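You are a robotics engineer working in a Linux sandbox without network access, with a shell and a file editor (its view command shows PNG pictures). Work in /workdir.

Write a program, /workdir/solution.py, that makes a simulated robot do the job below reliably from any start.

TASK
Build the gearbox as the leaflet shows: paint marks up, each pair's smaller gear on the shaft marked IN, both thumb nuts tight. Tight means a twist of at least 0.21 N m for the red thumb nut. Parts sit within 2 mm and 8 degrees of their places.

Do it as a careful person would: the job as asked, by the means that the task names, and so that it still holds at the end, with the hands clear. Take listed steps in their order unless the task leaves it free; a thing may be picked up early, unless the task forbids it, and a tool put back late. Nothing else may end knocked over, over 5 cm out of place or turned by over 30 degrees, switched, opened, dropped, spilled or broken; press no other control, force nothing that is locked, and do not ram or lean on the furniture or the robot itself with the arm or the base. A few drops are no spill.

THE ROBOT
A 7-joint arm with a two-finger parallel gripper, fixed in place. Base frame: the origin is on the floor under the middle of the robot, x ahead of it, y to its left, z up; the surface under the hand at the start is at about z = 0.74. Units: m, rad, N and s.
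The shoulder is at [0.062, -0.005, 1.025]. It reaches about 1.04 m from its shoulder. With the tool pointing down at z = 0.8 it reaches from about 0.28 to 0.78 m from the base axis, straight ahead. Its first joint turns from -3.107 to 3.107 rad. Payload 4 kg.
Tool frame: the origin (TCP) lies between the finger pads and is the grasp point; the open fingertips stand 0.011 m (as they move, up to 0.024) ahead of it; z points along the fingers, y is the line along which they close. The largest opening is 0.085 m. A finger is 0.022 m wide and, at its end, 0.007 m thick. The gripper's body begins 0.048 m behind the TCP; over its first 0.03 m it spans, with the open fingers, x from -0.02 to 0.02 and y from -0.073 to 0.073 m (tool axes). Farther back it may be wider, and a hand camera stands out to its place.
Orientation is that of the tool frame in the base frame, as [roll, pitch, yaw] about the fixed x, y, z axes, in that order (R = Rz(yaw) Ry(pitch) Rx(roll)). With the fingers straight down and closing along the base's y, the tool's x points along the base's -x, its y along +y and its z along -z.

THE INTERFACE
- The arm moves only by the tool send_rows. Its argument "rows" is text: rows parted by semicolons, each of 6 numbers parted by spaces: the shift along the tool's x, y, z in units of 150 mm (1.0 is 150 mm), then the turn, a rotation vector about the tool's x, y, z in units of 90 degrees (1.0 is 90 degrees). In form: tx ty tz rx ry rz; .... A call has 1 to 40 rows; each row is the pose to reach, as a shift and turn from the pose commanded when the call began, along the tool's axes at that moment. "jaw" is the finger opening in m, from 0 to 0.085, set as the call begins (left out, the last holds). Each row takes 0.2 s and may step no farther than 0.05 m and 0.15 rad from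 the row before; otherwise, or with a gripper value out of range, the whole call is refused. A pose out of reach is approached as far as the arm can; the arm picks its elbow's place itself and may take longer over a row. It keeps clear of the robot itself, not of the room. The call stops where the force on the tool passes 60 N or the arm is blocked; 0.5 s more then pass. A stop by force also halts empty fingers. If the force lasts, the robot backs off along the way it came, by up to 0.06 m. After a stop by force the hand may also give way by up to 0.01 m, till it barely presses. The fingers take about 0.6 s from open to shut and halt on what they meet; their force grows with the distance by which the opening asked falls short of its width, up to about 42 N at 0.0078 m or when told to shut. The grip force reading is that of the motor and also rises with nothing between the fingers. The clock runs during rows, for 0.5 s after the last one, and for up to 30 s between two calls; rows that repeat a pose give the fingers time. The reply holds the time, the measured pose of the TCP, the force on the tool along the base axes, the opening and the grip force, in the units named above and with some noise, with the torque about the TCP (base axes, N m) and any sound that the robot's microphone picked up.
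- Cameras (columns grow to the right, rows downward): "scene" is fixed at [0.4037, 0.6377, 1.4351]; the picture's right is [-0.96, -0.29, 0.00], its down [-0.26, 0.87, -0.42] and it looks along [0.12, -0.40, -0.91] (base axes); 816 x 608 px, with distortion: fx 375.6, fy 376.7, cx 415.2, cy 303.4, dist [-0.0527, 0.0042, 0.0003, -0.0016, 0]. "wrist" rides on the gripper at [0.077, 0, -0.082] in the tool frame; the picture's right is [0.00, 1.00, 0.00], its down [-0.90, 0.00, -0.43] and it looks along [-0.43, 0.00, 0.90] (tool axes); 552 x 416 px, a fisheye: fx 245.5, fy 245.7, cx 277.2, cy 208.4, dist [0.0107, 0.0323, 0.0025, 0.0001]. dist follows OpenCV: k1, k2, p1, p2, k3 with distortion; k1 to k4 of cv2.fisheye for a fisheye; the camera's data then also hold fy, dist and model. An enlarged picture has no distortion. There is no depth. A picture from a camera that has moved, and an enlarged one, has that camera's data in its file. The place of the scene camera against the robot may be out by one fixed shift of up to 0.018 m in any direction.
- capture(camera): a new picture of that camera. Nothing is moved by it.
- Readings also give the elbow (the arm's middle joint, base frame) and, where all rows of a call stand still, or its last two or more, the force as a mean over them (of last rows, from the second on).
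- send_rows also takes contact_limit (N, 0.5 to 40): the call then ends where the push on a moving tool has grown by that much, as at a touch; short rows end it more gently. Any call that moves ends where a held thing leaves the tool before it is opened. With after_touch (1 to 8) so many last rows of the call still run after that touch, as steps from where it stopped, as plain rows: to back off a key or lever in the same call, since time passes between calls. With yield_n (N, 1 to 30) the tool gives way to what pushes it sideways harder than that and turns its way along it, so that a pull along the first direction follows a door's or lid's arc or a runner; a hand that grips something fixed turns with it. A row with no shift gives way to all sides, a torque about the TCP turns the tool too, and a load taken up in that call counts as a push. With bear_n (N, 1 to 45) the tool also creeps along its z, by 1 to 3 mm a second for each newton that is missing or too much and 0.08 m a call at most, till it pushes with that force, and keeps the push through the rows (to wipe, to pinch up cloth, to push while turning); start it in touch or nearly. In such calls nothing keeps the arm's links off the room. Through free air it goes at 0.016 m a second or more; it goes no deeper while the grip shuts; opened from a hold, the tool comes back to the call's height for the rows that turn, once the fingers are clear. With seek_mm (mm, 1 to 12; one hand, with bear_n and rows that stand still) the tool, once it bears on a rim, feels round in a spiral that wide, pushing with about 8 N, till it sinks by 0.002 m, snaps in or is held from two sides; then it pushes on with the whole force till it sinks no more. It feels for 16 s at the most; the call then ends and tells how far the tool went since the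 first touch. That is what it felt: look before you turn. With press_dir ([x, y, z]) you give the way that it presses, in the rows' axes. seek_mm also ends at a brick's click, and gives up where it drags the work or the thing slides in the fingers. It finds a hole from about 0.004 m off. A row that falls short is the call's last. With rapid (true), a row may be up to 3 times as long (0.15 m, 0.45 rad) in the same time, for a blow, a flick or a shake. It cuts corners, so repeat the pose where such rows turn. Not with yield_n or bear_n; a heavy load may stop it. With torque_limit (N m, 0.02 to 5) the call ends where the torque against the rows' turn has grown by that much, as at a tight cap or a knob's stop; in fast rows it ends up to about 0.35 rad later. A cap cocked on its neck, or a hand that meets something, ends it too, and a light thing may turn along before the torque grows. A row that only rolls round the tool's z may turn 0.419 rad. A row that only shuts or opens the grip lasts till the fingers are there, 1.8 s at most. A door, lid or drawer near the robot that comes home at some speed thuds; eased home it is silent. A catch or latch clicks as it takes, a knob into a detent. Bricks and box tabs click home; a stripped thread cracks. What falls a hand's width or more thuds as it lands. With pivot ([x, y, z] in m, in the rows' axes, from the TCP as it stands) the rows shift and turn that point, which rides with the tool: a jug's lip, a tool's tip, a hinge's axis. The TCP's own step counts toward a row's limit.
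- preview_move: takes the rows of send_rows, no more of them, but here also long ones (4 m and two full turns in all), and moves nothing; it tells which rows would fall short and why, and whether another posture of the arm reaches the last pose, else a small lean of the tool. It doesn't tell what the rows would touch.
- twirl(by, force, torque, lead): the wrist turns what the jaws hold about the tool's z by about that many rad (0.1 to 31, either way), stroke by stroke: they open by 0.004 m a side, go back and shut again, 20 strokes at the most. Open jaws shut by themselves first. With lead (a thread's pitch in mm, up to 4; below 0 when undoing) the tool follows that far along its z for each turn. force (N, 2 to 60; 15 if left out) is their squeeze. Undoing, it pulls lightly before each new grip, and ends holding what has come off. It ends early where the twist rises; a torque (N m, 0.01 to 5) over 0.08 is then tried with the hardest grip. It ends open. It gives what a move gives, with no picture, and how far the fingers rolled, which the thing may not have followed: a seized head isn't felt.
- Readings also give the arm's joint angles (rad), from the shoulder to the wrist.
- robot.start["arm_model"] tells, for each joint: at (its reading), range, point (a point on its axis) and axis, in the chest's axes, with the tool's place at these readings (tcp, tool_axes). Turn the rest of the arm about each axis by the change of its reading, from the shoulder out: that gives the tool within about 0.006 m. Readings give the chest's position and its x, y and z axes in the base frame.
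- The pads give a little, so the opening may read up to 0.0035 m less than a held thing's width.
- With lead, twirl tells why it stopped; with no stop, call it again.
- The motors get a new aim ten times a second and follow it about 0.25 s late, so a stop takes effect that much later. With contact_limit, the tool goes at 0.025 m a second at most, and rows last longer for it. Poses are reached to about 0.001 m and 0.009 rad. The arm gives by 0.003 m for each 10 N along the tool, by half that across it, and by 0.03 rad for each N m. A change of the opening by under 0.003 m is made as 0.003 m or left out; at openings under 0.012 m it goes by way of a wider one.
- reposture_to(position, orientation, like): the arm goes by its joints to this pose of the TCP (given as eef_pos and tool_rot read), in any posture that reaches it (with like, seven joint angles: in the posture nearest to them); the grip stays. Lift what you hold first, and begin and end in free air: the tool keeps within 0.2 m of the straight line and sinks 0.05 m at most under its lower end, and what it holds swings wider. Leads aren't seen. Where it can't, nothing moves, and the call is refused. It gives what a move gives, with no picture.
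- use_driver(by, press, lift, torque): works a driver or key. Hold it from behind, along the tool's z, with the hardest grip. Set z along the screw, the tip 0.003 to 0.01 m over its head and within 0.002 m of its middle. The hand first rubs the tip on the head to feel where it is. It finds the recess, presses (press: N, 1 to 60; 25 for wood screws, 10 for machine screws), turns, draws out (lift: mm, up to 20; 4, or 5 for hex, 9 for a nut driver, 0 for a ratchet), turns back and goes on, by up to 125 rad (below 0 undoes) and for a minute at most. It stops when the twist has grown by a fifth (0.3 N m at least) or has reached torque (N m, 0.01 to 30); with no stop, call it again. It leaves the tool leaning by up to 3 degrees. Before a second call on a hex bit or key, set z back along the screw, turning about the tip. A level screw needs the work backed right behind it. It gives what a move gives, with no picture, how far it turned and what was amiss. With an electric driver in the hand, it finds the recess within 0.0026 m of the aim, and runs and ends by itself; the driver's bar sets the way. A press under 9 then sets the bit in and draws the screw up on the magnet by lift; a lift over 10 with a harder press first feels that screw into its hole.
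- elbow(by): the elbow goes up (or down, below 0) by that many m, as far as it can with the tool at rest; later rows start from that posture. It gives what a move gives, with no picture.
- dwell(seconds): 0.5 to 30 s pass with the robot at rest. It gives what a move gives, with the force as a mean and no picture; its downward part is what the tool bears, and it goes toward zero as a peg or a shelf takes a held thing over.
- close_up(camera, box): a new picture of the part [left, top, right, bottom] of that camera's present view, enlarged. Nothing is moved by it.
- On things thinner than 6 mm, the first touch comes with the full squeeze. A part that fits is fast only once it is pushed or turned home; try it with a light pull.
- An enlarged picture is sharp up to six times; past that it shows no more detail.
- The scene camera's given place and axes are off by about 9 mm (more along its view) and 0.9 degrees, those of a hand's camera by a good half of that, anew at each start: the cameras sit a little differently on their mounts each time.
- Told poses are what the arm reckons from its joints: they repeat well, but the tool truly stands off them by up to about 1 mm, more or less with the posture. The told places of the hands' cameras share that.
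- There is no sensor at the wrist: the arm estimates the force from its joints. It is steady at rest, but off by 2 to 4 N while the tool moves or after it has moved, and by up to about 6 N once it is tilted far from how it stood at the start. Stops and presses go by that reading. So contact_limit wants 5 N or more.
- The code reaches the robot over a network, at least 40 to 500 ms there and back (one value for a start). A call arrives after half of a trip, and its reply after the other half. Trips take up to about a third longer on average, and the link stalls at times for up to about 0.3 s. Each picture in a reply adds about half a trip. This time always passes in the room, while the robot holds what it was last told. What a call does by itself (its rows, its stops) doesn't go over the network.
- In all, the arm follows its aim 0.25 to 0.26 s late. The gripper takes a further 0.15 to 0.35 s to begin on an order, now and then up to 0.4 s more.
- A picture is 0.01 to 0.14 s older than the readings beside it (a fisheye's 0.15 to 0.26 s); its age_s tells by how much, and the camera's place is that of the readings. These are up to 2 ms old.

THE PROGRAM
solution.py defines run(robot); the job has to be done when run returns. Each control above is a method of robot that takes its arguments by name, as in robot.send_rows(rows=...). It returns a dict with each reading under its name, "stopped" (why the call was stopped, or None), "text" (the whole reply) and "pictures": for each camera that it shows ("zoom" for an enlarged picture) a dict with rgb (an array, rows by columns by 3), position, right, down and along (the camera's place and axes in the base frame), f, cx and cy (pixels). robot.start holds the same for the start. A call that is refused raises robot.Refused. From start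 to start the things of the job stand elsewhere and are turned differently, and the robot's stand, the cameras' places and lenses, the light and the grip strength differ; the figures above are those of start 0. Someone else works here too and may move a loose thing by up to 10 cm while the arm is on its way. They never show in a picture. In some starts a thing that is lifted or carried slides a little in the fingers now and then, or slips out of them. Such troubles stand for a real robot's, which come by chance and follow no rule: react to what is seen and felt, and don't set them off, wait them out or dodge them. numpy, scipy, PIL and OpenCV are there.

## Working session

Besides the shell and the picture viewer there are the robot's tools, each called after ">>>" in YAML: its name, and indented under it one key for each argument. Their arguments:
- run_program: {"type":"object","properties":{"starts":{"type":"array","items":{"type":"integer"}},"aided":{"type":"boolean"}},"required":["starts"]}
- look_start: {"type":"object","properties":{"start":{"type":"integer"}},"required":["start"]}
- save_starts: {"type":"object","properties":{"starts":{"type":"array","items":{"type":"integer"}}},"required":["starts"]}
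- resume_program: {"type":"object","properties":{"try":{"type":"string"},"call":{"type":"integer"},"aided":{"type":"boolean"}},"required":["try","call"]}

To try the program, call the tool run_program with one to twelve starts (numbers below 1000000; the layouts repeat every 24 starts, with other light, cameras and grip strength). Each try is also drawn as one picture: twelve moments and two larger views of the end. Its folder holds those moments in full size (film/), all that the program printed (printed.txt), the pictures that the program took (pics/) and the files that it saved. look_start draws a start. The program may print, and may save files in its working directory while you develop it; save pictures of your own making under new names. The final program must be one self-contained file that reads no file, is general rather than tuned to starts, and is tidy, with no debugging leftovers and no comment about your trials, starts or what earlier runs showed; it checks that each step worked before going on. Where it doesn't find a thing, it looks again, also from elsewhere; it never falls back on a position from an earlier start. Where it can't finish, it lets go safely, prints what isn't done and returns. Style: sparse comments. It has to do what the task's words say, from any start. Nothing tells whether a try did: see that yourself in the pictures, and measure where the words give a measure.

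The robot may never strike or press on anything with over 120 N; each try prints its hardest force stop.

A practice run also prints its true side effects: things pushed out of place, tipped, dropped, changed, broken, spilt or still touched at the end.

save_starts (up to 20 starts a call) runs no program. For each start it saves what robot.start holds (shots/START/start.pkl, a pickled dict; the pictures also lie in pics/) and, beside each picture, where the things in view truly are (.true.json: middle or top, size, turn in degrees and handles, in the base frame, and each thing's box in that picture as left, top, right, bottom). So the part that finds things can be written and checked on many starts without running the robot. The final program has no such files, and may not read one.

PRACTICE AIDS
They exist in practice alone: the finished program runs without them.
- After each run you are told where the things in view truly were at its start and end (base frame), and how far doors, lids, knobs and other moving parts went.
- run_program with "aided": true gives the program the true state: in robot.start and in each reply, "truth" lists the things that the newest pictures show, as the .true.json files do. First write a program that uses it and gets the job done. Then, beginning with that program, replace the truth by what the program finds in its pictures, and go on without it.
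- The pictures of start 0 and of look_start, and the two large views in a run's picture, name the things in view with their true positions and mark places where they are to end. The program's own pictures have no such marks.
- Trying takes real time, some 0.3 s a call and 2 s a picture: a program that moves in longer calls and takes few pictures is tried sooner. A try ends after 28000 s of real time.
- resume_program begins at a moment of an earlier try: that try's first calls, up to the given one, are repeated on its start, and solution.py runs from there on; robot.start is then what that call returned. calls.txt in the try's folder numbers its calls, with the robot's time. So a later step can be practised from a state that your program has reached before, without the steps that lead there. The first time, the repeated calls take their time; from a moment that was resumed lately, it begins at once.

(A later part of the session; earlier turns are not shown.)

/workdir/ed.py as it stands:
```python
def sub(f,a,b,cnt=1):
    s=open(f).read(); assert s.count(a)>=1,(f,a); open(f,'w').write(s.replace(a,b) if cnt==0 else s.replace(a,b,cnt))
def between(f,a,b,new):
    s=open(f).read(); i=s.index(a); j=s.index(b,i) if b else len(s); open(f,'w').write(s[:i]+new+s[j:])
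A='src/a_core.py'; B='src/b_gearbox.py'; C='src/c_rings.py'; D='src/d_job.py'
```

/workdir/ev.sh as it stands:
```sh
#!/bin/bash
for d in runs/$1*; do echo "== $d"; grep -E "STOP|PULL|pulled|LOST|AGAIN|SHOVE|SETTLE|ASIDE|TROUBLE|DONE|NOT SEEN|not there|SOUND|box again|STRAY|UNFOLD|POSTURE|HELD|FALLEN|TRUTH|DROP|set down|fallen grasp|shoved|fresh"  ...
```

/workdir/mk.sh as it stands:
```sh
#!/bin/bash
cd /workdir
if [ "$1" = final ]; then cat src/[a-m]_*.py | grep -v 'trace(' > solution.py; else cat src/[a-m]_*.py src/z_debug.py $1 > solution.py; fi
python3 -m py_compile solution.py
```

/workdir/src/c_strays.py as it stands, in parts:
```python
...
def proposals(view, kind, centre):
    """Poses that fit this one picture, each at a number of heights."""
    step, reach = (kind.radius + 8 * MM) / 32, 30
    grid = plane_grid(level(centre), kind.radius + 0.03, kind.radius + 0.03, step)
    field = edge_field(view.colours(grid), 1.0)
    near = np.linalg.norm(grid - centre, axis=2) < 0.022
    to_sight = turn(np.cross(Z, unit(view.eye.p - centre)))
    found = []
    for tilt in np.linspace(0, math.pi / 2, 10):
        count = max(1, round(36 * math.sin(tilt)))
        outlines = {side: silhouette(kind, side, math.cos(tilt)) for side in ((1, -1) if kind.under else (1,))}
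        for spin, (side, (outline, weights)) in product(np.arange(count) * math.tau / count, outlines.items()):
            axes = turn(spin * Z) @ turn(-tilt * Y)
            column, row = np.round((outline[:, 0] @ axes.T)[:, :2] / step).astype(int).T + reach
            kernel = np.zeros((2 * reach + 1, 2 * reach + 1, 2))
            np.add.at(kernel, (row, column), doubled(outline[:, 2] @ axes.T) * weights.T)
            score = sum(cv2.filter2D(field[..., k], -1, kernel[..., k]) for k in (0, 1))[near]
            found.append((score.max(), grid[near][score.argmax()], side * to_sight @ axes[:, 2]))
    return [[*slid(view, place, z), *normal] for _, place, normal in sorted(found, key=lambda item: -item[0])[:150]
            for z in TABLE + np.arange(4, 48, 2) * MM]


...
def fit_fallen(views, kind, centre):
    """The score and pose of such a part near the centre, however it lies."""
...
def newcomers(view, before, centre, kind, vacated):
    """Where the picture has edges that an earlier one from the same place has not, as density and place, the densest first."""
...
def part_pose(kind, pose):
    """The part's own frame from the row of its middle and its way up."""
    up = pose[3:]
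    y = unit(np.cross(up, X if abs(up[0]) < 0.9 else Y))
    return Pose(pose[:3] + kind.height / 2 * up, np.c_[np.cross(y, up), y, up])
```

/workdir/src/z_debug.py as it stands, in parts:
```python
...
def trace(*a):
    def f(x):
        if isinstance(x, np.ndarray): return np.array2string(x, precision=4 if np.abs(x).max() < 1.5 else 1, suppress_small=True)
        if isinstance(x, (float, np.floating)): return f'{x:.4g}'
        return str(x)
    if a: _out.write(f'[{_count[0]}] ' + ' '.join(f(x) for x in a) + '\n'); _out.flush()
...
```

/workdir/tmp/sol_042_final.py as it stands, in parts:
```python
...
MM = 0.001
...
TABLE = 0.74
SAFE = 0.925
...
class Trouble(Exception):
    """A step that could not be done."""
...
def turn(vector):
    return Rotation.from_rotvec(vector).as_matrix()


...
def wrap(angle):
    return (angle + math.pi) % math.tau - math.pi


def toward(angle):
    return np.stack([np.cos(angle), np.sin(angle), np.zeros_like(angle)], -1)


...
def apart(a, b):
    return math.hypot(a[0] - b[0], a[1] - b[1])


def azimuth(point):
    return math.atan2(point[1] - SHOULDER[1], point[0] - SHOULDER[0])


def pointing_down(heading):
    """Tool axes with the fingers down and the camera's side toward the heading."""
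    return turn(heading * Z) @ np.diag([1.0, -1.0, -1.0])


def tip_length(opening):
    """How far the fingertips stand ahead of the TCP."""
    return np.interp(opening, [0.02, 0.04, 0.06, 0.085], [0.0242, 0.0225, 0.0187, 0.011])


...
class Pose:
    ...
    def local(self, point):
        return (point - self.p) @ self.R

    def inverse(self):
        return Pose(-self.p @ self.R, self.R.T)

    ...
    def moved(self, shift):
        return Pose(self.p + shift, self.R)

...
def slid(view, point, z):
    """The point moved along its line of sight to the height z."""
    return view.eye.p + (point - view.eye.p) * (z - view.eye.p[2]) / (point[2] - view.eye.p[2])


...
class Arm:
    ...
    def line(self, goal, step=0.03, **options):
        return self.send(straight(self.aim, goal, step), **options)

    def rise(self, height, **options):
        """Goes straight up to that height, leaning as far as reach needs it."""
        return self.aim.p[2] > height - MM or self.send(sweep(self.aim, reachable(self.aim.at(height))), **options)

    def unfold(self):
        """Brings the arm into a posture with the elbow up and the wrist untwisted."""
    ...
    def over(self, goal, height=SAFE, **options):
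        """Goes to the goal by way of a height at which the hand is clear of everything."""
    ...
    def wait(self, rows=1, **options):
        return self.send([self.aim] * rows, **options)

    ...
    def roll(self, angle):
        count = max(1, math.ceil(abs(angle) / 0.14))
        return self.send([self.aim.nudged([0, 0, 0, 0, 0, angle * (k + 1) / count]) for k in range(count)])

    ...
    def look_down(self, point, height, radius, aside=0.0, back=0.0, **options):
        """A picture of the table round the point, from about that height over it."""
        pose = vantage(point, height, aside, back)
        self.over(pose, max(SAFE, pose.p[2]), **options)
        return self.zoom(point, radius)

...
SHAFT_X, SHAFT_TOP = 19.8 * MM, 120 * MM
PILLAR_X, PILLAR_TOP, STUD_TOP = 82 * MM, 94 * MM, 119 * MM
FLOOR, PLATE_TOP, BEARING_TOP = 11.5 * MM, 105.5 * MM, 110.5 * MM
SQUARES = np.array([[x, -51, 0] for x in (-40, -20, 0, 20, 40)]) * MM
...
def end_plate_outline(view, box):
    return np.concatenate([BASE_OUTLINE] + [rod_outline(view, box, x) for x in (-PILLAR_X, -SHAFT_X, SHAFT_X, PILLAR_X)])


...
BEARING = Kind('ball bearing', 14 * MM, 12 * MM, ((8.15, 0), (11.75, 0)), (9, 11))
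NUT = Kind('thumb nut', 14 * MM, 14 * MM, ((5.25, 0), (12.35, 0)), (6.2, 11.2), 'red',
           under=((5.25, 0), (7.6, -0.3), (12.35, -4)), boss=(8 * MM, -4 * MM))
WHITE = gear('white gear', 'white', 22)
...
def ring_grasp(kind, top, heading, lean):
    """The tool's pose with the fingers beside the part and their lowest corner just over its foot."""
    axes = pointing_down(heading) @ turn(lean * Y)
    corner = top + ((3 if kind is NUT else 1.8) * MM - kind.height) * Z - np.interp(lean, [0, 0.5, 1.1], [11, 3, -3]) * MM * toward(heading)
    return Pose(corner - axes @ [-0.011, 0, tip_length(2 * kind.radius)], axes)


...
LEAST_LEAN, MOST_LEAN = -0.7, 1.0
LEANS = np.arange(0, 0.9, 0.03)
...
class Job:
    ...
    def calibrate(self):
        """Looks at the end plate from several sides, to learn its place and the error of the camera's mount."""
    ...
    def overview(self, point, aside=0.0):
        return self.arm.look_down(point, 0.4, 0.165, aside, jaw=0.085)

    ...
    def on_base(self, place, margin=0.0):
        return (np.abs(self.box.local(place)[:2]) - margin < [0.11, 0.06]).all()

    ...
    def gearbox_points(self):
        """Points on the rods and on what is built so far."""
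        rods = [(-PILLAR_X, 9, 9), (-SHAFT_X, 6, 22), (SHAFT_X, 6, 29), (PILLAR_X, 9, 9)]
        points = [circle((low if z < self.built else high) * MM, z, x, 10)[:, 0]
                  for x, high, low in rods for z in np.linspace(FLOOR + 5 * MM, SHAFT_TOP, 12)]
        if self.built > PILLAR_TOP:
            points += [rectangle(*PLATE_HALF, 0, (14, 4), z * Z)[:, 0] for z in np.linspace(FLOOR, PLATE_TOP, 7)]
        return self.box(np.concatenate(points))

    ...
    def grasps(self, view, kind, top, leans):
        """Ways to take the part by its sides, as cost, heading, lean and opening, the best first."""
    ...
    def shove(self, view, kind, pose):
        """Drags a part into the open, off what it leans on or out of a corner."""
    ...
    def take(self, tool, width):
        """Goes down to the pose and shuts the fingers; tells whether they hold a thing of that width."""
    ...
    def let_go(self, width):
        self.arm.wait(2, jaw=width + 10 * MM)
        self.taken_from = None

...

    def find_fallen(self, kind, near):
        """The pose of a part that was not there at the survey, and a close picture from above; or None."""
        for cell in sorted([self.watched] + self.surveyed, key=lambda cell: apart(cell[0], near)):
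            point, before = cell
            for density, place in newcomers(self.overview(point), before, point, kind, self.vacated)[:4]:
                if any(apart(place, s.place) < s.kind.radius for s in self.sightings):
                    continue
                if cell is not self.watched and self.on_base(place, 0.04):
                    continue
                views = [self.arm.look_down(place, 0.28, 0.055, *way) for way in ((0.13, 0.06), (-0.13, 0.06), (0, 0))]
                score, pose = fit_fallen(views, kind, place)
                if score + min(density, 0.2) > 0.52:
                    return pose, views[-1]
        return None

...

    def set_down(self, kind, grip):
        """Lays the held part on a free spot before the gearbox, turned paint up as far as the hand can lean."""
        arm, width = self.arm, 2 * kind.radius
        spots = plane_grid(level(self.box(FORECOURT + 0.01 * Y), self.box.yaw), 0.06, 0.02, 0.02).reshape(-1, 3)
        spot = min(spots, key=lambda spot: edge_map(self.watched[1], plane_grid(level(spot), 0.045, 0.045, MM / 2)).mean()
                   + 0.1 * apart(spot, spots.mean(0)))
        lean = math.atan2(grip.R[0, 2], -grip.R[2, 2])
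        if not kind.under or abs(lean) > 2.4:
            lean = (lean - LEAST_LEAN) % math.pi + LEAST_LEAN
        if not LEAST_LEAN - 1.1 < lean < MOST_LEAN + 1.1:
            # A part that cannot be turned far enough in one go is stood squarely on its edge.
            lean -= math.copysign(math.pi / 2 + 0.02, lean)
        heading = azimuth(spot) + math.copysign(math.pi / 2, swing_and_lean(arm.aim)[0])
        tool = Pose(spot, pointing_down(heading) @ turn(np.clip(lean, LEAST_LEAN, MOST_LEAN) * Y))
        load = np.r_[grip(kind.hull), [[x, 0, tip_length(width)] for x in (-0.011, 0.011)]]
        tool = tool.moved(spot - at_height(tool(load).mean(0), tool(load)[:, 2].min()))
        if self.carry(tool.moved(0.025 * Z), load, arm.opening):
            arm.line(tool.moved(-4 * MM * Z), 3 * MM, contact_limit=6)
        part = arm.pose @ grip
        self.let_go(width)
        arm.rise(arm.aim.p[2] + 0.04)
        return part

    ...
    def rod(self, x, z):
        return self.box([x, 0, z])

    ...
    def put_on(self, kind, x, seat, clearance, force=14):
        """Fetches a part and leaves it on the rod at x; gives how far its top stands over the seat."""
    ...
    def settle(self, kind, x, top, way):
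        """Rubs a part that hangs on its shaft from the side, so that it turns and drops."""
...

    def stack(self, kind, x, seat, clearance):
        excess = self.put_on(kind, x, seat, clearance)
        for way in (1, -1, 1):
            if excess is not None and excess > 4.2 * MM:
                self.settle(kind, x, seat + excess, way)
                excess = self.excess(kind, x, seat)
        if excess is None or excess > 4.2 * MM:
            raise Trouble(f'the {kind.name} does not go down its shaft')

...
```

View /workdir/tmp/m.png

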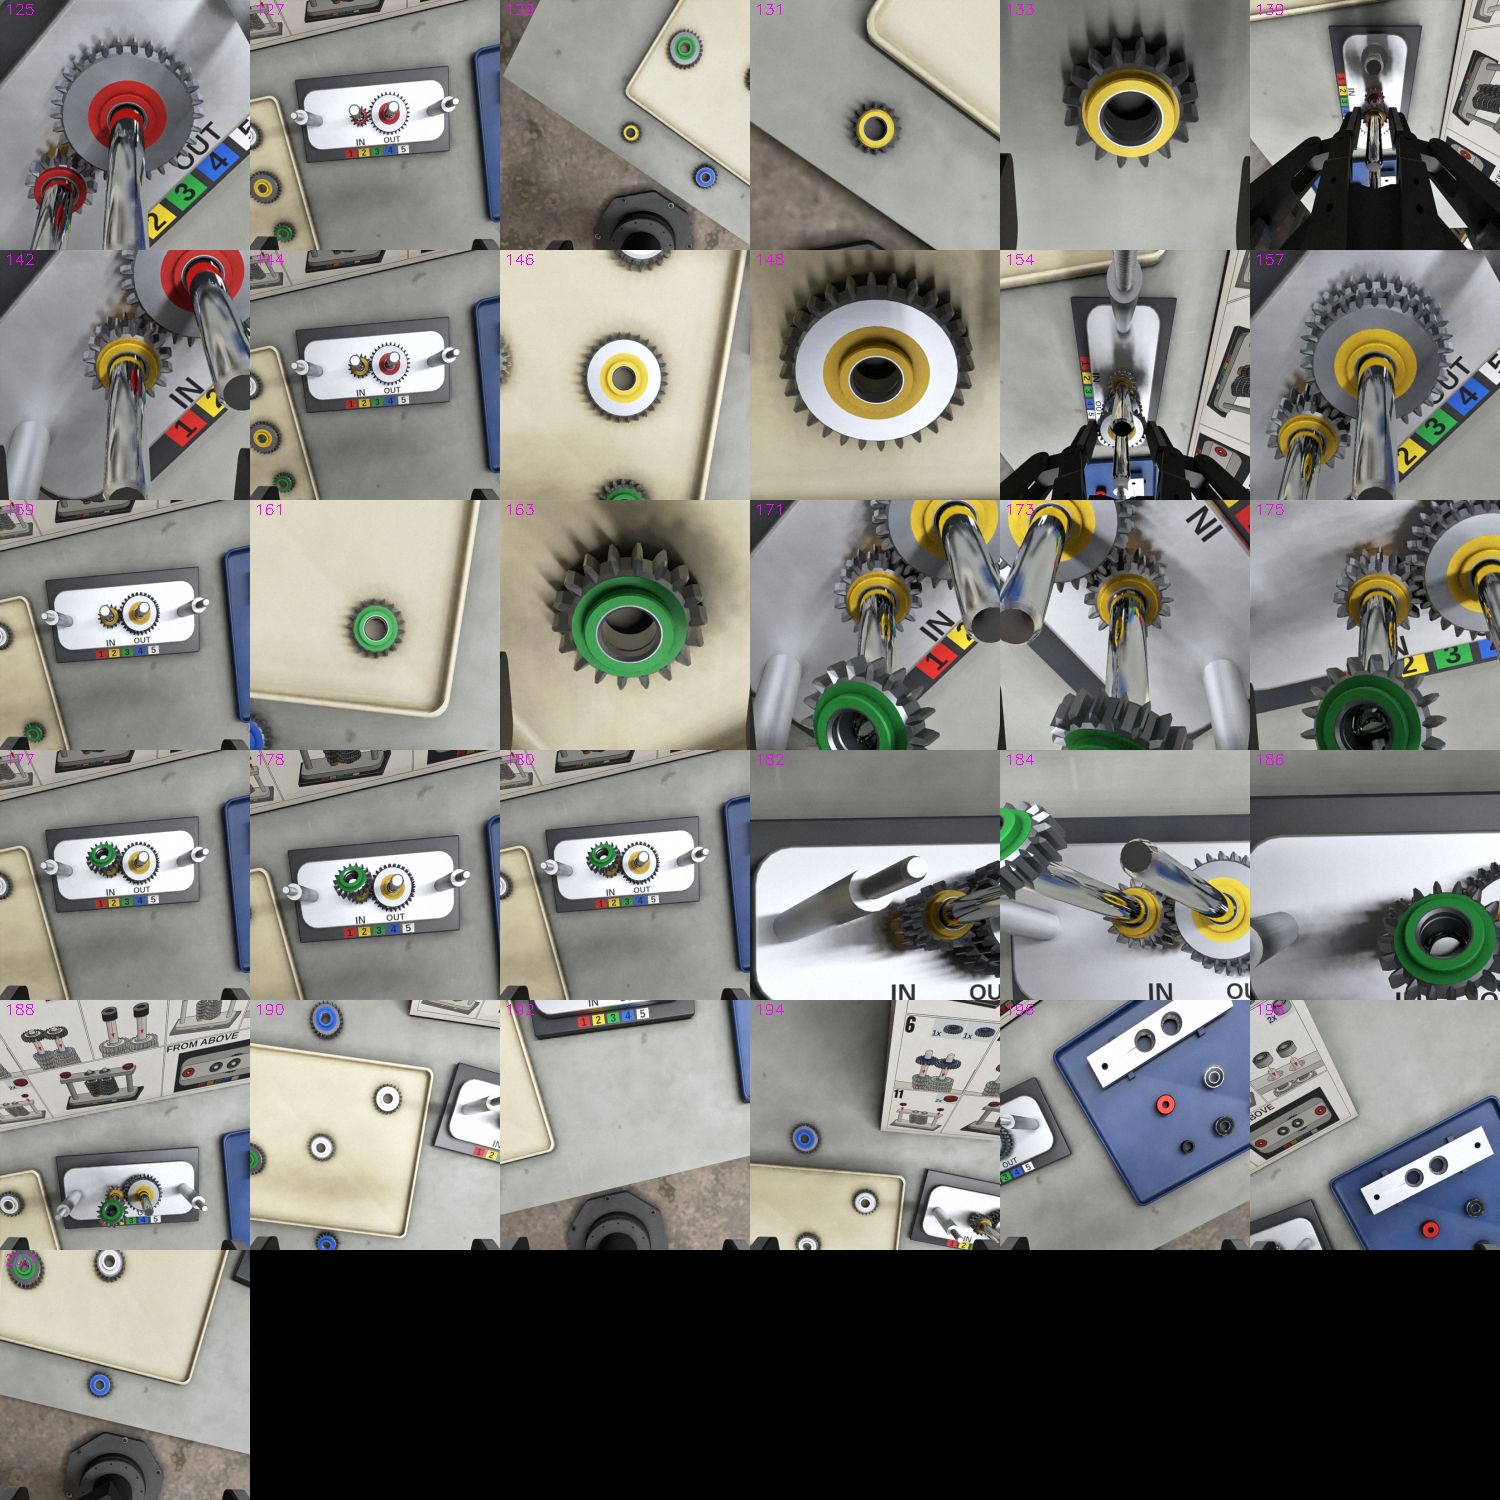

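```bash
cd /workdir && cat src/t_drop.py && cat > p.py <<'EOF'
from ed import *
S='src/c_strays.py'
sub(S,"for z in TABLE + np.arange(4, 48, 2) * MM]","for z in centre[2] + np.arange(-14, 30, 2) * MM]")
between(D,"    def find_fallen(","    def set_down(",'''    def resting_places(self, view, place):
        """Where a part that shows at this place may lie: down there, on what is built so far, or on the rods' tips."""
        heights = [z for z in (self.built + 6 * MM, SHAFT_TOP) if 0.035 < z < SHAFT_TOP - 0.01 or z == SHAFT_TOP]
        higher = [slid(view, place, self.box.p[2] + z) for z in heights]
        return [place] + [spot for spot in higher if (np.abs(self.box.local(spot)[:2]) < [0.105, 0.03]).all()]

    def examine(self, kind, place):
        """The score and pose of a loose part near this place, and a close picture from above."""
        views = [self.arm.look_down(place, place[2] - TABLE + 0.26, 0.055, *way) for way in ((0.13, 0.06), (-0.13, 0.06), (0, 0))]
        score, pose = fit_fallen(views, kind, place)
        trace('FALLEN', kind.name, place, score, pose, self.box.local(pose[:3]) / MM if score else '')
        if score and any(apart(pose, self.rod(x, 0)) < 5 * MM for x in RODS) and pose[2] < self.rod(0, self.built + 0.01)[2]:
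            score = 0.0
        return score, pose, views[-1]

    def find_fallen(self, kind, near):
        """The pose of a part that was not there at the survey, and a close picture from above; or None."""
        for cell in sorted([self.watched] + self.surveyed, key=lambda cell: apart(cell[0], near)):
            point, before = cell
            view = self.overview(point)
            for density, place in newcomers(view, before, point, kind, self.vacated)[:4]:
                if any(apart(place, s.place) < s.kind.radius for s in self.sightings):
                    continue
                if cell is not self.watched and self.on_base(place, 0.04):
                    continue
                spots = self.resting_places(view, place) if cell is self.watched else [place]
                score, pose, above = max((self.examine(kind, spot) for spot in spots), key=lambda found: found[0])
                if score + min(density, 0.2) > 0.52:
                    return pose, above
        return None

    def take_fallen(self, kind, pose, view, failed):
        """Takes up a part however it lies; gives its pose in the tool's frame, or None."""
        top, askew = pose[:3] + kind.height / 2 * Z, 0.12
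        overturned = kind.under and pose[5] < -0.5
        options = [o for o in self.grasps(view, kind, top, [MOST_LEAN]) if o[0] < 2] if overturned else []
        if abs(pose[5]) > 0.7 and pose[2] > self.rod(0, max(self.built + 0.012, SHAFT_TOP - 0.01))[2]:
            # Round a rod's tip there is room to reach deeper and take a tilted part from any side.
            top, askew, options = top - 0.6 * kind.radius * math.hypot(*pose[3:5]) * Z, 0.75, []
        options = [o for o in options + self.grasps(view, kind, top, LEANS) if abs(pose[3:] @ toward(o[1] + math.pi / 2)) < askew
                   and all(abs(math.sin(o[1] - heading)) > 0.25 for heading in failed)]
        if not options or len(failed) >= 2:
            self.shove(view, kind, pose)
            failed.clear()
            return None
        _, heading, lean, opening = options[0]
        trace(' fallen grasp', options[0][0], math.degrees(wrap(heading - azimuth(top))), lean, opening)
        tool = ring_grasp(kind, top, heading, lean)
        self.arm.over(tool.moved(0.035 * Z), jaw=opening)
        if not self.take(tool, 2 * kind.radius):
            failed.append(heading)
            return None
        failed.clear()
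        return self.arm.pose.inverse() @ part_pose(kind, pose)

''')
sub(B,"FLOOR, PLATE_TOP","RODS = (-PILLAR_X, -SHAFT_X, SHAFT_X, PILLAR_X)\nFLOOR, PLATE_TOP")
sub(B,"for x in (-PILLAR_X, -SHAFT_X, SHAFT_X, PILLAR_X)])","for x in RODS])")
sub(D,"(low if z < self.built else high)","(low if z < self.built - 3 * MM else high)")
sub(D,"np.linspace(FLOOR, PLATE_TOP, 7)","np.linspace(FLOOR, PLATE_TOP - 3 * MM, 7)")
sub(D,'''    def stack(self, kind, x, seat, clearance):
        excess = self.put_on(kind, x, seat, clearance)
        for way in (1, -1, 1):
            if excess is not None and excess > 4.2 * MM:
                self.settle(kind, x, seat + excess, way)
                excess = self.excess(kind, x, seat)
''','''    def mesh(self, kind, x, top, way):
        """Lifts a gear off the teeth of its mate, turns it by half a tooth and lets it go."""
        arm, width = self.arm, 2 * kind.radius
        tool = ring_grasp(kind, self.rod(x, top), self.box.yaw, 0)
        trace('MESH', kind.name)
        arm.over(tool.moved(0.035 * Z), jaw=width + 9 * MM)
        if self.take(tool, width):
            arm.line(tool.moved(3 * MM * Z))
            arm.roll(way * math.pi / kind.teeth)
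            self.let_go(width)

    def stack(self, kind, x, seat, clearance):
        excess = self.put_on(kind, x, seat, clearance)
        for way in (1, -1, 0.7, -1.4, 1.4, -0.7):
            if excess is not None and excess > 4.2 * MM:
                within_grasp = kind.teeth and SHAFT_TOP - seat - excess < 0.048
                (self.mesh if within_grasp else self.settle)(kind, x, seat + excess, way)
                excess = self.excess(kind, x, seat)
''')
EOF
python3 p.py; sed -i 's/SHOVE|SETTLE/SHOVE|MESH|SETTLE/' ev.sh
cat > src/t_x.py <<'EOF'


def _jrun(self):
    self.arm.unfold()
    if not (self.calibrate() or self.calibrate()):
        raise Trouble('the end plate could not be measured')
    self.built = 0.0805
    self.put_on = lambda kind, x, seat, c: self.excess(kind, x, seat)
    self.stack(WHITE, SHAFT_X, 0.0805, 0.01)
    trace('DONE')
Job.run = _jrun
EOF
./mk.sh src/t_x.py
```

```text
import random
_rng = random.Random()
_send = Arm.send
_carry = Job.carry
DROP = {"bronze bush": .3, "black spacer": 1, "ball bearing": 1, "thumb nut": 1}
GEAR_DROP, TUMBLE, LATE = 0.15, 0.5, 0.8
_budget = [None]
_put = Job.put_on
def _put_on(self, kind, *a, **k):
    _budget[0] = _rng.random() < DROP.get(kind.name, GEAR_DROP)
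    return _put(self, kind, *a, **k)
Job.put_on = _put_on
def _faulty(self, goal, load, width, then=()):
    arm = self.arm
    if not then or not _budget[0]:
        return _carry(self, goal, load, width, then)
    _budget[0] = False
    if _rng.random() < TUMBLE:
        spot = self.box([_rng.uniform(-.08, .08), _rng.uniform(-.13, -.09), _rng.uniform(.04, .06)])
        tool = Pose(spot, pointing_down(azimuth(spot) + _rng.choice((-1.5, 1.5))) @ turn(_rng.uniform(.9, 1.25) * Y))
        arm.over(tool)
        trace('DROP tumble')
        arm.wait(3, jaw=width + .02); arm.wait(1, jaw=width - .01)
        return False
    def send(poses, **o):
        arm.send = lambda *a, **k: _send(arm, *a, **k)
        n = len(poses)
        k = _rng.randint(n - 7, n - 3) if _rng.random() < LATE else _rng.randint(1, n - 8)
        k = max(k, 1)
        _send(arm, poses[:k])
        if not arm.holds(width): return False
        trace('DROP at', k, n)
        _send(arm, poses[k:k + 1], jaw=min(0.085, width + 0.012))
        _send(arm, [arm.aim], jaw=width - 0.01)
        return False
    arm.send = send
    return _carry(self, goal, load, width, then)
Job.carry = _faulty
_ff = Job.find_fallen
def _find(self, kind, near):
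    r = _ff(self, kind, near)
    T = self.arm.robot.capture(camera='wrist').get('truth', [])
    trace('TRUTH', [(t['centre'], t['tilt']) for t in T if all(w in t['name'] for w in kind.name.split())])
    return r
Job.find_fallen = _find
def _run(robot, _inner=_run):
    _rng.seed(round(robot.start['eef_pos'][0] * 1e4) + round(robot.start['pictures']['wrist']['f'] * 100))
    _inner(robot)
```

>>> resume_program:
  try: "042_start66"
  call: 237
  aided: true

```text
start 66: the program ran to its end; ended at 575 s after 31 calls; force stops 0; side effects: none; picture: runs/043_start66/film.png
truly, at the start (base frame, m): gearbox end plate middle [0.599, 0.346, 0.806], turned -33.0 degrees; bronze bush middle [0.633, 0.103, 0.748], turned -45.0 degrees; bronze bush middle [0.716, 0.14, 0.748], turned -106.0 degrees; small red marked gear middle [0.315, 0.421, 0.75], turned -45.0 degrees; large red marked gear middle [0.341, 0.624, 0.75], turned -45.0 degrees; small yellow marked gear middle [0.178, 0.442, 0.746], turned 51.0 degrees; large yellow marked gear middle [0.41, 0.438, 0.75], turned -45.0 degrees; small green marked gear middle [0.361, 0.375, 0.75], turned -45.0 degrees; large green marked gear middle [0.298, 0.535, 0.75], turned -16.0 degrees; small blue marked gear middle [0.133, 0.504, 0.746], turned 138.0 degrees; large blue marked gear middle [0.45, 0.616, 0.746], turned -141.0 degrees; white marked gear middle [0.163, 0.564, 0.746], turned 60.0 degrees; white marked gear middle [0.482, 0.5, 0.75], turned 38.0 degrees; black spacer middle [0.675, 0.06, 0.75], turned -45.0 degrees; black spacer middle [0.817, 0.066, 0.75], turned -159.0 degrees; bearing plate middle [0.836, 0.159, 0.759], turned 149.0 degrees
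truly, at the end (base frame, m): gearbox end plate middle [0.599, 0.346, 0.806], turned -33.0 degrees; bronze bush middle [0.582, 0.357, 0.768], turned -94.0 degrees; small red marked gear middle [0.582, 0.357, 0.779], turned -41.0 degrees; large red marked gear middle [0.615, 0.336, 0.779], turned -145.0 degrees; small yellow marked gear middle [0.582, 0.357, 0.791], turned -5.0 degrees; large yellow marked gear middle [0.615, 0.336, 0.791], turned -56.0 degrees; small green marked gear middle [0.582, 0.357, 0.803], turned -52.0 degrees; large green marked gear middle [0.615, 0.336, 0.803], turned -14.0 degrees; small blue marked gear middle [0.582, 0.357, 0.815], turned 102.0 degrees; large blue marked gear middle [0.615, 0.335, 0.815], turned 129.0 degrees; white marked gear middle [0.615, 0.335, 0.827], turned 64.0 degrees; white marked gear middle [0.582, 0.357, 0.827], turned -56.0 degrees; black spacer middle [0.675, 0.06, 0.75], turned -45.0 degrees; black spacer middle [0.817, 0.066, 0.75], turned -159.0 degrees; bearing plate middle [0.836, 0.159, 0.759], turned 149.0 degrees; small ball bearing middle [0.718, 0.018, 0.75], turned -45.0 degrees
```

```bash
cd /workdir && cut -c1-170 runs/043_start66/out.txt; cat > p.py <<'EOF'
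from ed import *
between(D,"    def settle(","    def mesh(",'''    def settle(self, kind, x, top, way):
        """Rubs the side of a part that hangs on its shaft, so that it turns and drops."""
        arm, (along, inward, _) = self.arm, self.box.R.T
        axes = pointing_down(self.box.yaw + math.pi / 2) @ turn(0.5 * Y)
        tool = Pose(self.box([x, -kind.radius - 4 * MM, top - 7 * MM]) - axes @ [0.011, 0, tip_length(0)], axes)
        trace('SETTLE', kind.name)
        arm.over(tool.moved(-5 * MM * inward), jaw=0.0)
        arm.line(tool.moved(6 * MM * inward), 2 * MM, contact_limit=6)
        trace(' touched', self.box.R.T @ (arm.pose.p - tool.p) / MM, arm.force)
        arm.line(arm.aim.moved(5 * MM * way * along), MM, bear_n=5, press_dir=list(inward @ arm.aim.R))
        trace(' rubbed', self.box.R.T @ (arm.pose.p - tool.p) / MM, arm.force)
        arm.aim = arm.pose
        arm.line(tool.moved(-0.01 * inward))

''')
EOF
python3 p.py
cat > src/t_x.py <<'EOF'


def _jrun(self):
    self.arm.unfold()
    if not (self.calibrate() or self.calibrate()):
        raise Trouble('the end plate could not be measured')
    self.built = 0.0805
    self.put_on = lambda kind, x, seat, c: self.excess(kind, x, seat)
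    def mesh(*a):
        self.settle(*a)
        T = self.arm.robot.capture(camera='wrist').get('truth', [])
        trace('TRUTH', [{k: v for k, v in t.items() if k in ('centre', 'middle', 'turn', 'turn_deg', 'yaw', 'turned')} for t in T if 'white' in t['name'] or 'end plate' in t['name']])
    self.mesh = mesh
    self.stack(WHITE, SHAFT_X, 0.0805, 0.01)
    trace('DONE')
Job.run = _jrun
EOF
./mk.sh src/t_x.py
```

```text
[7] squares 0.7156
[19] mount [ 0.0054 -0.004  -0.0084  0.007   0.0062  0.0072] [0.599  0.3447 0.7526] -33.24 0.004164 0.36 5
[21]  seat white gear [0.  0.6 8. ] 0.7295 [157.8 153.  144.2]
[21] MESH white gear
[24]  down [-0.1177 -0.2664 -0.0364] None [-1.6 -0.5 -0.6]
[25]  shut 0.0428 23.3 [-1.3 -0.9 -0.8]
[30]  seat white gear [0.  0.6 2. ] 0.7775 [157.4 152.5 144.1]
[30] DONE
[31] END
```

>>> resume_program:
  try: "042_start66"
  call: 237
  aided: true

```text
start 66: the program ran to its end; ended at 573 s after 29 calls; force stops 0; side effects: none; picture: runs/044_start66/film.png
truly, at the start (base frame, m): gearbox end plate middle [0.599, 0.346, 0.806], turned -33.0 degrees; bronze bush middle [0.633, 0.103, 0.748], turned -45.0 degrees; bronze bush middle [0.716, 0.14, 0.748], turned -106.0 degrees; small red marked gear middle [0.315, 0.421, 0.75], turned -45.0 degrees; large red marked gear middle [0.341, 0.624, 0.75], turned -45.0 degrees; small yellow marked gear middle [0.178, 0.442, 0.746], turned 51.0 degrees; large yellow marked gear middle [0.41, 0.438, 0.75], turned -45.0 degrees; small green marked gear middle [0.361, 0.375, 0.75], turned -45.0 degrees; large green marked gear middle [0.298, 0.535, 0.75], turned -16.0 degrees; small blue marked gear middle [0.133, 0.504, 0.746], turned 138.0 degrees; large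 blue marked gear middle [0.45, 0.616, 0.746], turned -141.0 degrees; white marked gear middle [0.163, 0.564, 0.746], turned 60.0 degrees; white marked gear middle [0.482, 0.5, 0.75], turned 38.0 degrees; black spacer middle [0.675, 0.06, 0.75], turned -45.0 degrees; black spacer middle [0.817, 0.066, 0.75], turned -159.0 degrees; bearing plate middle [0.836, 0.159, 0.759], turned 149.0 degrees
truly, at the end (base frame, m): gearbox end plate middle [0.599, 0.346, 0.806], turned -33.0 degrees; bronze bush middle [0.582, 0.357, 0.768], turned -94.0 degrees; small red marked gear middle [0.582, 0.357, 0.779], turned -41.0 degrees; large red marked gear middle [0.615, 0.336, 0.779], turned -145.0 degrees; small yellow marked gear middle [0.582, 0.357, 0.791], turned -5.0 degrees; large yellow marked gear middle [0.615, 0.336, 0.791], turned -56.0 degrees; small green marked gear middle [0.582, 0.357, 0.803], turned -52.0 degrees; large green marked gear middle [0.615, 0.336, 0.803], turned -14.0 degrees; small blue marked gear middle [0.582, 0.357, 0.815], turned 102.0 degrees; large blue marked gear middle [0.615, 0.335, 0.815], turned 129.0 degrees; white marked gear middle [0.615, 0.335, 0.827], turned 80.0 degrees; white marked gear middle [0.582, 0.357, 0.827], turned -56.0 degrees; black spacer middle [0.675, 0.06, 0.75], turned -45.0 degrees; black spacer middle [0.817, 0.066, 0.75], turned -159.0 degrees; bearing plate middle [0.836, 0.159, 0.759], turned 149.0 degrees; small ball bearing middle [0.718, 0.018, 0.75], turned -45.0 degrees
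```

```bash
cd /workdir && cut -c1-300 runs/044_start66/out.txt
```

```text
[7] squares 0.7174
[19] mount [ 0.0053 -0.0041 -0.0082  0.0067  0.0066  0.005 ] [0.5986 0.3448 0.7526] -33.12 0.004126 0.4064 6
[21]  seat white gear [0.  0.6 6.5] 0.7079 [169.  164.7 156.4]
[21] SETTLE white gear
[23]  touched [ 0.1  5.4 -0.1] [-3.1 -4.6 -0.5]
[24]  rubbed [ 5.   7.4 -0.3] [-1.5 -2.5 -1.4]
[26] TRUTH [{'centre': [0.599, 0.346, 0.806], 'yaw': -33.0}, {'centre': [0.615, 0.335, 0.827], 'yaw': 80.0}, {'centre': [0.582, 0.357, 0.827], 'yaw': -56.0}]
[28]  seat white gear [0.0482 0.5636 1.    ] 0.7735 [177.8 174.4 167.3]
[28] DONE
[29] END
```

```bash
cd /workdir && cat > p.py <<'EOF'
from ed import *
between(D,"    def mesh(","    def stack(","")
sub(D,'''                within_grasp = kind.teeth and SHAFT_TOP - seat - excess < 0.048
                (self.mesh if within_grasp else self.settle)(kind, x, seat + excess, way)
''','''                self.settle(kind, x, seat + excess, way)
''')
sub(D,"-kind.radius - 4 * MM, top - 7 * MM])","-kind.radius - 4 * MM, max(top - 7 * MM, FLOOR + 0.013)])")
sub(D,'''        heights = [z for z in (self.built + 6 * MM, SHAFT_TOP) if 0.035 < z < SHAFT_TOP - 0.01 or z == SHAFT_TOP]
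''','''        heights = [SHAFT_TOP] + [self.built + 6 * MM] * (0.03 < self.built < PILLAR_TOP)
''')
EOF
python3 p.py
cat > src/t_tip.py <<'EOF'


import random
_rng = random.Random()
_carry = Job.carry
DROP = {"bronze bush": .6, "black spacer": 1, "ball bearing": 1, "thumb nut": 1}
GEAR_DROP = 0.4
_budget = [None]
_put = Job.put_on
def _put_on(self, kind, *a, **k):
    _budget[0] = kind if _rng.random() < DROP.get(kind.name, GEAR_DROP) else None
    return _put(self, kind, *a, **k)
Job.put_on = _put_on
def _faulty(self, goal, load, width, then=()):
    arm, kind = self.arm, _budget[0]
    if not then or not kind:
        return _carry(self, goal, load, width, then)
    _budget[0] = None
    if kind in (NUT, BEARING):
        off = self.box.R @ [_rng.choice((-1, 1)) * _rng.uniform(.003, .012), _rng.uniform(-.012, 0), 0]
        if _rng.random() < .5: off = off - self.box.R[:, 0] * np.sign(self.box.local(goal.p)[0]) * (.022 if kind is NUT else -.025)
    else:
        off = _rng.uniform(.003, .0055) * toward(_rng.uniform(0, 7))
    if not _carry(self, goal.moved(off), load, width, [goal.moved(off)]): return False
    trace('DROP at', kind.name, self.box.R.T @ off / MM)
    arm.wait(3, jaw=min(0.085, width + 0.02))
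    arm.rise(SAFE)
    arm.wait(1, jaw=width - 0.01)
    return False
Job.carry = _faulty
_ff = Job.find_fallen
def _find(self, kind, near):
    r = _ff(self, kind, near)
    T = self.arm.robot.capture(camera='wrist').get('truth', [])
    trace('TRUTH', [(t['centre'], t['tilt']) for t in T if all(w in t['name'] for w in kind.name.split())])
    return r
Job.find_fallen = _find
def _run(robot, _inner=_run):
    _rng.seed(round(robot.start['eef_pos'][0] * 1e4) + round(robot.start['pictures']['wrist']['f'] * 100))
    _inner(robot)
EOF
./mk.sh src/t_tip.py
```

```text
(no output)
```

>>> run_program:
  starts: [77,66,69,73,74,76]
  aided: true

```text
start 77: the program ran to its end; ended at 1254 s after 696 calls; force stops 0; side effects: none; picture: runs/045_start77/film.png
truly, at the start (base frame, m): gearbox end plate middle [0.597, 0.352, 0.806], turned -52.0 degrees; bronze bush middle [0.633, 0.103, 0.748], turned -45.0 degrees; bronze bush middle [0.679, 0.148, 0.748], turned -45.0 degrees; small red marked gear middle [0.262, 0.446, 0.75], turned -10.0 degrees; large red marked gear middle [0.341, 0.624, 0.75], turned -45.0 degrees; small yellow marked gear middle [0.149, 0.461, 0.746], turned 148.0 degrees; large yellow marked gear middle [0.41, 0.438, 0.75], turned -45.0 degrees; small green marked gear middle [0.361, 0.375, 0.75], turned -45.0 degrees; large green marked gear middle [0.246, 0.557, 0.75], turned 84.0 degrees; small blue marked gear middle [0.249, 0.375, 0.746], turned 53.0 degrees; large blue marked gear middle [0.463, 0.631, 0.746], turned 75.0 degrees; white marked gear middle [0.346, 0.502, 0.75], turned -45.0 degrees; white marked gear middle [0.468, 0.496, 0.75], turned -45.0 degrees; black spacer middle [0.675, 0.06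, 0.75], turned -45.0 degrees; black spacer middle [0.91, -0.035, 0.746], turned -110.0 degrees; bearing plate middle [0.806, 0.148, 0.758], turned -45.0 degrees
truly, at the end (base frame, m): gearbox end plate middle [0.597, 0.352, 0.806], turned -52.0 degrees; small red marked gear middle [0.585, 0.367, 0.779], turned -109.0 degrees; large red marked gear middle [0.609, 0.336, 0.779], turned -9.0 degrees; small yellow marked gear middle [0.585, 0.367, 0.791], turned 139.0 degrees; large yellow marked gear middle [0.61, 0.336, 0.791], turned -52.0 degrees; small green marked gear middle [0.585, 0.367, 0.803], turned -54.0 degrees; large green marked gear middle [0.609, 0.336, 0.803], turned 136.0 degrees; small blue marked gear middle [0.585, 0.367, 0.815], turned -62.0 degrees; large blue marked gear middle [0.609, 0.336, 0.815], turned 112.0 degrees; white marked gear middle [0.585, 0.367, 0.827], turned -27.0 degrees; white marked gear middle [0.609, 0.336, 0.827], turned -133.0 degrees; black spacer middle [0.585, 0.367, 0.839], turned 106.0 degrees; bearing plate middle [0.806, 0.148, 0.758], turned -45.0 degrees; small ball bearing middle [0.718, 0.018, 0.75], turned -45.0 degrees; small ball bearing middle [0.776, 0.056, 0.75], turned -46.0 degrees; red thumb nut middle [0.762, -0.026, 0.751], turned -45.0 degrees
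Not done: a part lies where the hand cannot get at it

start 66: the program ran to its end; ended at 848 s after 389 calls; force stops 0; side effects: gb blue0 on the floor; picture: runs/045_start66/film.png
truly, at the start (base frame, m): gearbox end plate middle [0.599, 0.346, 0.806], turned -33.0 degrees; bronze bush middle [0.633, 0.103, 0.748], turned -45.0 degrees; bronze bush middle [0.716, 0.14, 0.748], turned -106.0 degrees; small red marked gear middle [0.315, 0.421, 0.75], turned -45.0 degrees; large red marked gear middle [0.341, 0.624, 0.75], turned -45.0 degrees; small yellow marked gear middle [0.178, 0.442, 0.746], turned 51.0 degrees; large yellow marked gear middle [0.41, 0.438, 0.75], turned -45.0 degrees; small green marked gear middle [0.361, 0.375, 0.75], turned -45.0 degrees; large green marked gear middle [0.298, 0.535, 0.75], turned -16.0 degrees; small blue marked gear middle [0.133, 0.504, 0.746], turned 138.0 degrees; large blue marked gear middle [0.45, 0.616, 0.746], turned -141.0 degrees; white marked gear middle [0.163, 0.564, 0.746], turned 60.0 degrees; white marked gear middle [0.482, 0.5, 0.75], turned 38.0 degrees; black spacer middle [0.675, 0.06, 0.75], turned -45.0 degrees; black spacer middle [0.817, 0.066, 0.75], turned -159.0 degrees; bearing plate middle [0.836, 0.159, 0.759], turned 149.0 degrees
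truly, at the end (base frame, m): gearbox end plate middle [0.599, 0.346, 0.806], turned -33.0 degrees; bronze bush middle [0.582, 0.357, 0.768], turned -61.0 degrees; small red marked gear middle [0.582, 0.357, 0.779], turned -38.0 degrees; large red marked gear middle [0.615, 0.335, 0.779], turned -157.0 degrees; small yellow marked gear middle [0.582, 0.357, 0.791], turned 7.0 degrees; large yellow marked gear middle [0.615, 0.335, 0.791], turned -49.0 degrees; small green marked gear middle [0.582, 0.357, 0.803], turned -48.0 degrees; large green marked gear middle [0.615, 0.335, 0.803], turned 13.0 degrees; large blue marked gear middle [0.45, 0.616, 0.746], turned -141.0 degrees; white marked gear middle [0.163, 0.564, 0.746], turned 60.0 degrees; white marked gear middle [0.482, 0.5, 0.75], turned 38.0 degrees; black spacer middle [0.675, 0.06, 0.75], turned -45.0 degrees; black spacer middle [0.817, 0.066, 0.75], turned -159.0 degrees; bearing plate middle [0.481, 0.219, 0.746], turned 158.0 degrees; small ball bearing middle [0.718, 0.018, 0.75], turned -45.0 degrees; small ball bearing middle [0.772, 0.099, 0.75], turned -57.0 degrees
Not done: no small blue gear was found

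start 69: the program ran to its end; ended at 950 s after 448 calls; force stops 0; side effects: none; picture: runs/045_start69/film.png
truly, at the start (base frame, m): gearbox end plate middle [0.605, 0.269, 0.806], turned -55.0 degrees; bronze bush middle [0.633, 0.032, 0.748], turned -45.0 degrees; bronze bush middle [0.679, 0.078, 0.748], turned -45.0 degrees; small red marked gear middle [0.295, 0.328, 0.75], turned -118.0 degrees; large red marked gear middle [0.418, 0.592, 0.746], turned -85.0 degrees; small yellow marked gear middle [0.161, 0.386, 0.746], turned 145.0 degrees; large yellow marked gear middle [0.41, 0.368, 0.75], turned -45.0 degrees; small green marked gear middle [0.361, 0.304, 0.75], turned -45.0 degrees; large green marked gear middle [0.11, 0.442, 0.746], turned 112.0 degrees; small blue marked gear middle [0.223, 0.422, 0.75], turned 161.0 degrees; large blue marked gear middle [0.428, 0.475, 0.75], turned -112.0 degrees; white marked gear middle [0.203, 0.537, 0.746], turned -130.0 degrees; white marked gear middle [0.498, 0.407, 0.75], turned 48.0 degrees; black spacer middle [0.675, -0.01, 0.75], turned -45.0 degrees; black spacer middle [0.796, -0.073, 0.75], turned -5.0 degrees; bearing plate middle [0.806, 0.078, 0.758], turned -45.0 degrees
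truly, at the end (base frame, m): gearbox end plate middle [0.604, 0.269, 0.806], turned -55.0 degrees; bronze bush middle [0.593, 0.286, 0.768], turned -62.0 degrees; small red marked gear middle [0.593, 0.286, 0.779], turned 134.0 degrees; large red marked gear middle [0.616, 0.253, 0.779], turned -31.0 degrees; small yellow marked gear middle [0.593, 0.286, 0.791], turned 179.0 degrees; large yellow marked gear middle [0.616, 0.253, 0.791], turned -29.0 degrees; small green marked gear middle [0.593, 0.286, 0.803], turned -37.0 degrees; large green marked gear middle [0.616, 0.253, 0.803], turned -7.0 degrees; small blue marked gear middle [0.593, 0.286, 0.815], turned 38.0 degrees; large blue marked gear middle [0.61, 0.277, 0.828], turned 88.0 degrees; white marked gear middle [0.203, 0.537, 0.746], turned -130.0 degrees; white marked gear middle [0.498, 0.407, 0.75], turned 48.0 degrees; black spacer middle [0.675, -0.01, 0.75], turned -45.0 degrees; black spacer middle [0.796, -0.073, 0.75], turned -5.0 degrees; bearing plate middle [0.47, 0.165, 0.746], turned -67.0 degrees; small ball bearing middle [0.718, -0.053, 0.75], turned -45.0 degrees
Not done: no large blue gear was found

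start 73: the program ran to its end; ended at 1016 s after 494 calls; force stops 0; side effects: none; picture: runs/045_start73/film.png
truly, at the start (base frame, m): gearbox end plate middle [0.568, 0.261, 0.806], turned -45.0 degrees; bronze bush middle [0.633, 0.032, 0.748], turned -45.0 degrees; bronze bush middle [0.67, 0.055, 0.748], turned -112.0 degrees; small red marked gear middle [0.29, 0.337, 0.75], turned 131.0 degrees; large red marked gear middle [0.341, 0.553, 0.75], turned -45.0 degrees; small yellow marked gear middle [0.261, 0.426, 0.75], turned 10.0 degrees; large yellow marked gear middle [0.41, 0.368, 0.75], turned -45.0 degrees; small green marked gear middle [0.361, 0.304, 0.75], turned -45.0 degrees; large green marked gear middle [0.163, 0.39, 0.746], turned -98.0 degrees; small blue marked gear middle [0.217, 0.326, 0.746], turned -25.0 degrees; large blue marked gear middle [0.404, 0.489, 0.75], turned -45.0 degrees; white marked gear middle [0.225, 0.603, 0.746], turned -147.0 degrees; white marked gear middle [0.498, 0.424, 0.75], turned 148.0 degrees; black spacer middle [0.675, -0.01, 0.75], turned -45.0 degrees; black spacer middle [0.769, -0.033, 0.75], turned -44.0 degrees; bearing plate middle [0.855, 0.129, 0.758], turned 44.0 degrees
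truly, at the end (base frame, m): gearbox end plate middle [0.568, 0.261, 0.806], turned -45.0 degrees; bronze bush middle [0.554, 0.275, 0.768], turned -69.0 degrees; small red marked gear middle [0.554, 0.275, 0.779], turned 41.0 degrees; large red marked gear middle [0.583, 0.247, 0.779], turned 42.0 degrees; small yellow marked gear middle [0.554, 0.275, 0.791], turned 12.0 degrees; large yellow marked gear middle [0.582, 0.247, 0.791], turned -45.0 degrees; small green marked gear middle [0.554, 0.275, 0.803], turned -45.0 degrees; large green marked gear middle [0.583, 0.247, 0.803], turned 157.0 degrees; small blue marked gear middle [0.554, 0.275, 0.815], turned -82.0 degrees; large blue marked gear middle [0.173, -0.085, 0.052], turned 2.0 degrees; white marked gear middle [0.225, 0.603, 0.746], turned -147.0 degrees; white marked gear middle [0.498, 0.424, 0.75], turned 148.0 degrees; black spacer middle [0.675, -0.01, 0.75], turned -45.0 degrees; black spacer middle [0.769, -0.033, 0.75], turned -44.0 degrees; bearing plate middle [0.456, 0.133, 0.746], turned -34.0 degrees; small ball bearing middle [0.718, -0.053, 0.75], turned -45.0 degrees
Not done: no large blue gear was found

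start 74: the program ran to its end; ended at 1208 s after 604 calls; force stops 0; side effects: none; picture: runs/045_start74/film.png
truly, at the start (base frame, m): gearbox end plate middle [0.483, 0.301, 0.806], turned -47.0 degrees; bronze bush middle [0.532, 0.068, 0.748], turned -45.0 degrees; bronze bush middle [0.579, 0.114, 0.748], turned -45.0 degrees; small red marked gear middle [0.096, 0.379, 0.746], turned 57.0 degrees; large red marked gear middle [0.321, 0.66, 0.746], turned 22.0 degrees; small yellow marked gear middle [0.204, 0.367, 0.75], turned 24.0 degrees; large yellow marked gear middle [0.304, 0.403, 0.75], turned -45.0 degrees; small green marked gear middle [0.254, 0.34, 0.75], turned -45.0 degrees; large green marked gear middle [0.177, 0.53, 0.75], turned -45.0 degrees; small blue marked gear middle [0.109, 0.45, 0.75], turned -14.0 degrees; large blue marked gear middle [0.27, 0.567, 0.75], turned -92.0 degrees; white marked gear middle [0.044, 0.521, 0.746], turned 124.0 degrees; white marked gear middle [0.36, 0.485, 0.75], turned 163.0 degrees; black spacer middle [0.575, 0.025, 0.75], turned -45.0 degrees; black spacer middle [0.711, -0.021, 0.75], turned 169.0 degrees; bearing plate middle [0.749, 0.169, 0.755], turned -44.0 degrees
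truly, at the end (base frame, m): gearbox end plate middle [0.483, 0.301, 0.806], turned -47.0 degrees; bronze bush middle [0.469, 0.315, 0.768], turned -41.0 degrees; small red marked gear middle [0.469, 0.315, 0.779], turned 67.0 degrees; large red marked gear middle [0.496, 0.286, 0.779], turned -140.0 degrees; small yellow marked gear middle [0.469, 0.315, 0.791], turned -96.0 degrees; large yellow marked gear middle [0.497, 0.286, 0.791], turned -50.0 degrees; small green marked gear middle [0.469, 0.315, 0.803], turned 15.0 degrees; large green marked gear middle [0.496, 0.286, 0.803], turned -178.0 degrees; small blue marked gear middle [0.486, 0.299, 0.822], turned -157.0 degrees; large blue marked gear middle [0.27, 0.567, 0.75], turned -92.0 degrees; white marked gear middle [0.044, 0.521, 0.746], turned 124.0 degrees; white marked gear middle [0.36, 0.485, 0.75], turned 163.0 degrees; black spacer middle [0.575, 0.025, 0.75], turned -45.0 degrees; black spacer middle [0.711, -0.021, 0.75], turned 169.0 degrees; bearing plate middle [0.359, 0.184, 0.746], turned -59.0 degrees; small ball bearing middle [0.617, -0.018, 0.75], turned -45.0 degrees
Not done: no small blue gear was found

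start 76: the program ran to its end; ended at 149 s after 81 calls; force stops 0; side effects: none; picture: runs/045_start76/film.png
truly, at the start (base frame, m): gearbox end plate middle [0.613, 0.303, 0.806], turned -47.0 degrees; bronze bush middle [0.668, 0.067, 0.748], turned -45.0 degrees; bronze bush middle [0.787, 0.014, 0.748], turned -154.0 degrees; small red marked gear middle [0.347, 0.37, 0.75], turned -151.0 degrees; large red marked gear middle [0.502, 0.611, 0.746], turned -84.0 degrees; small yellow marked gear middle [0.206, 0.409, 0.746], turned -123.0 degrees; large yellow marked gear middle [0.445, 0.403, 0.75], turned -45.0 degrees; small green marked gear middle [0.396, 0.34, 0.75], turned -45.0 degrees; large green marked gear middle [0.318, 0.53, 0.75], turned -45.0 degrees; small blue marked gear middle [0.286, 0.419, 0.75], turned -90.0 degrees; large blue marked gear middle [0.418, 0.55, 0.75], turned 87.0 degrees; white marked gear middle [0.274, 0.336, 0.746], turned -71.0 degrees; white marked gear middle [0.517, 0.438, 0.75], turned -134.0 degrees; black spacer middle [0.711, 0.025, 0.75], turned -45.0 degrees; black spacer middle [0.783, 0.086, 0.75], turned 89.0 degrees; bearing plate middle [0.841, 0.113, 0.758], turned -45.0 degrees
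truly, at the end (base frame, m): gearbox end plate middle [0.613, 0.303, 0.806], turned -47.0 degrees; bronze bush middle [0.633, 0.326, 0.768], turned -17.0 degrees; bronze bush middle [0.787, 0.014, 0.748], turned -154.0 degrees; small red marked gear middle [0.347, 0.37, 0.75], turned -151.0 degrees; large red marked gear middle [0.502, 0.611, 0.746], turned -84.0 degrees; small yellow marked gear middle [0.206, 0.409, 0.746], turned -123.0 degrees; large yellow marked gear middle [0.445, 0.403, 0.75], turned -45.0 degrees; small green marked gear middle [0.396, 0.34, 0.75], turned -45.0 degrees; large green marked gear middle [0.318, 0.53, 0.75], turned -45.0 degrees; small blue marked gear middle [0.286, 0.419, 0.75], turned -90.0 degrees; large blue marked gear middle [0.418, 0.55, 0.75], turned 87.0 degrees; white marked gear middle [0.274, 0.336, 0.746], turned -71.0 degrees; white marked gear middle [0.517, 0.438, 0.75], turned -134.0 degrees; black spacer middle [0.711, 0.025, 0.75], turned -45.0 degrees; black spacer middle [0.783, 0.086, 0.75], turned 89.0 degrees; bearing plate middle [0.841, 0.113, 0.758], turned -45.0 degrees
Not done: a part lies where the hand cannot get at it
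```

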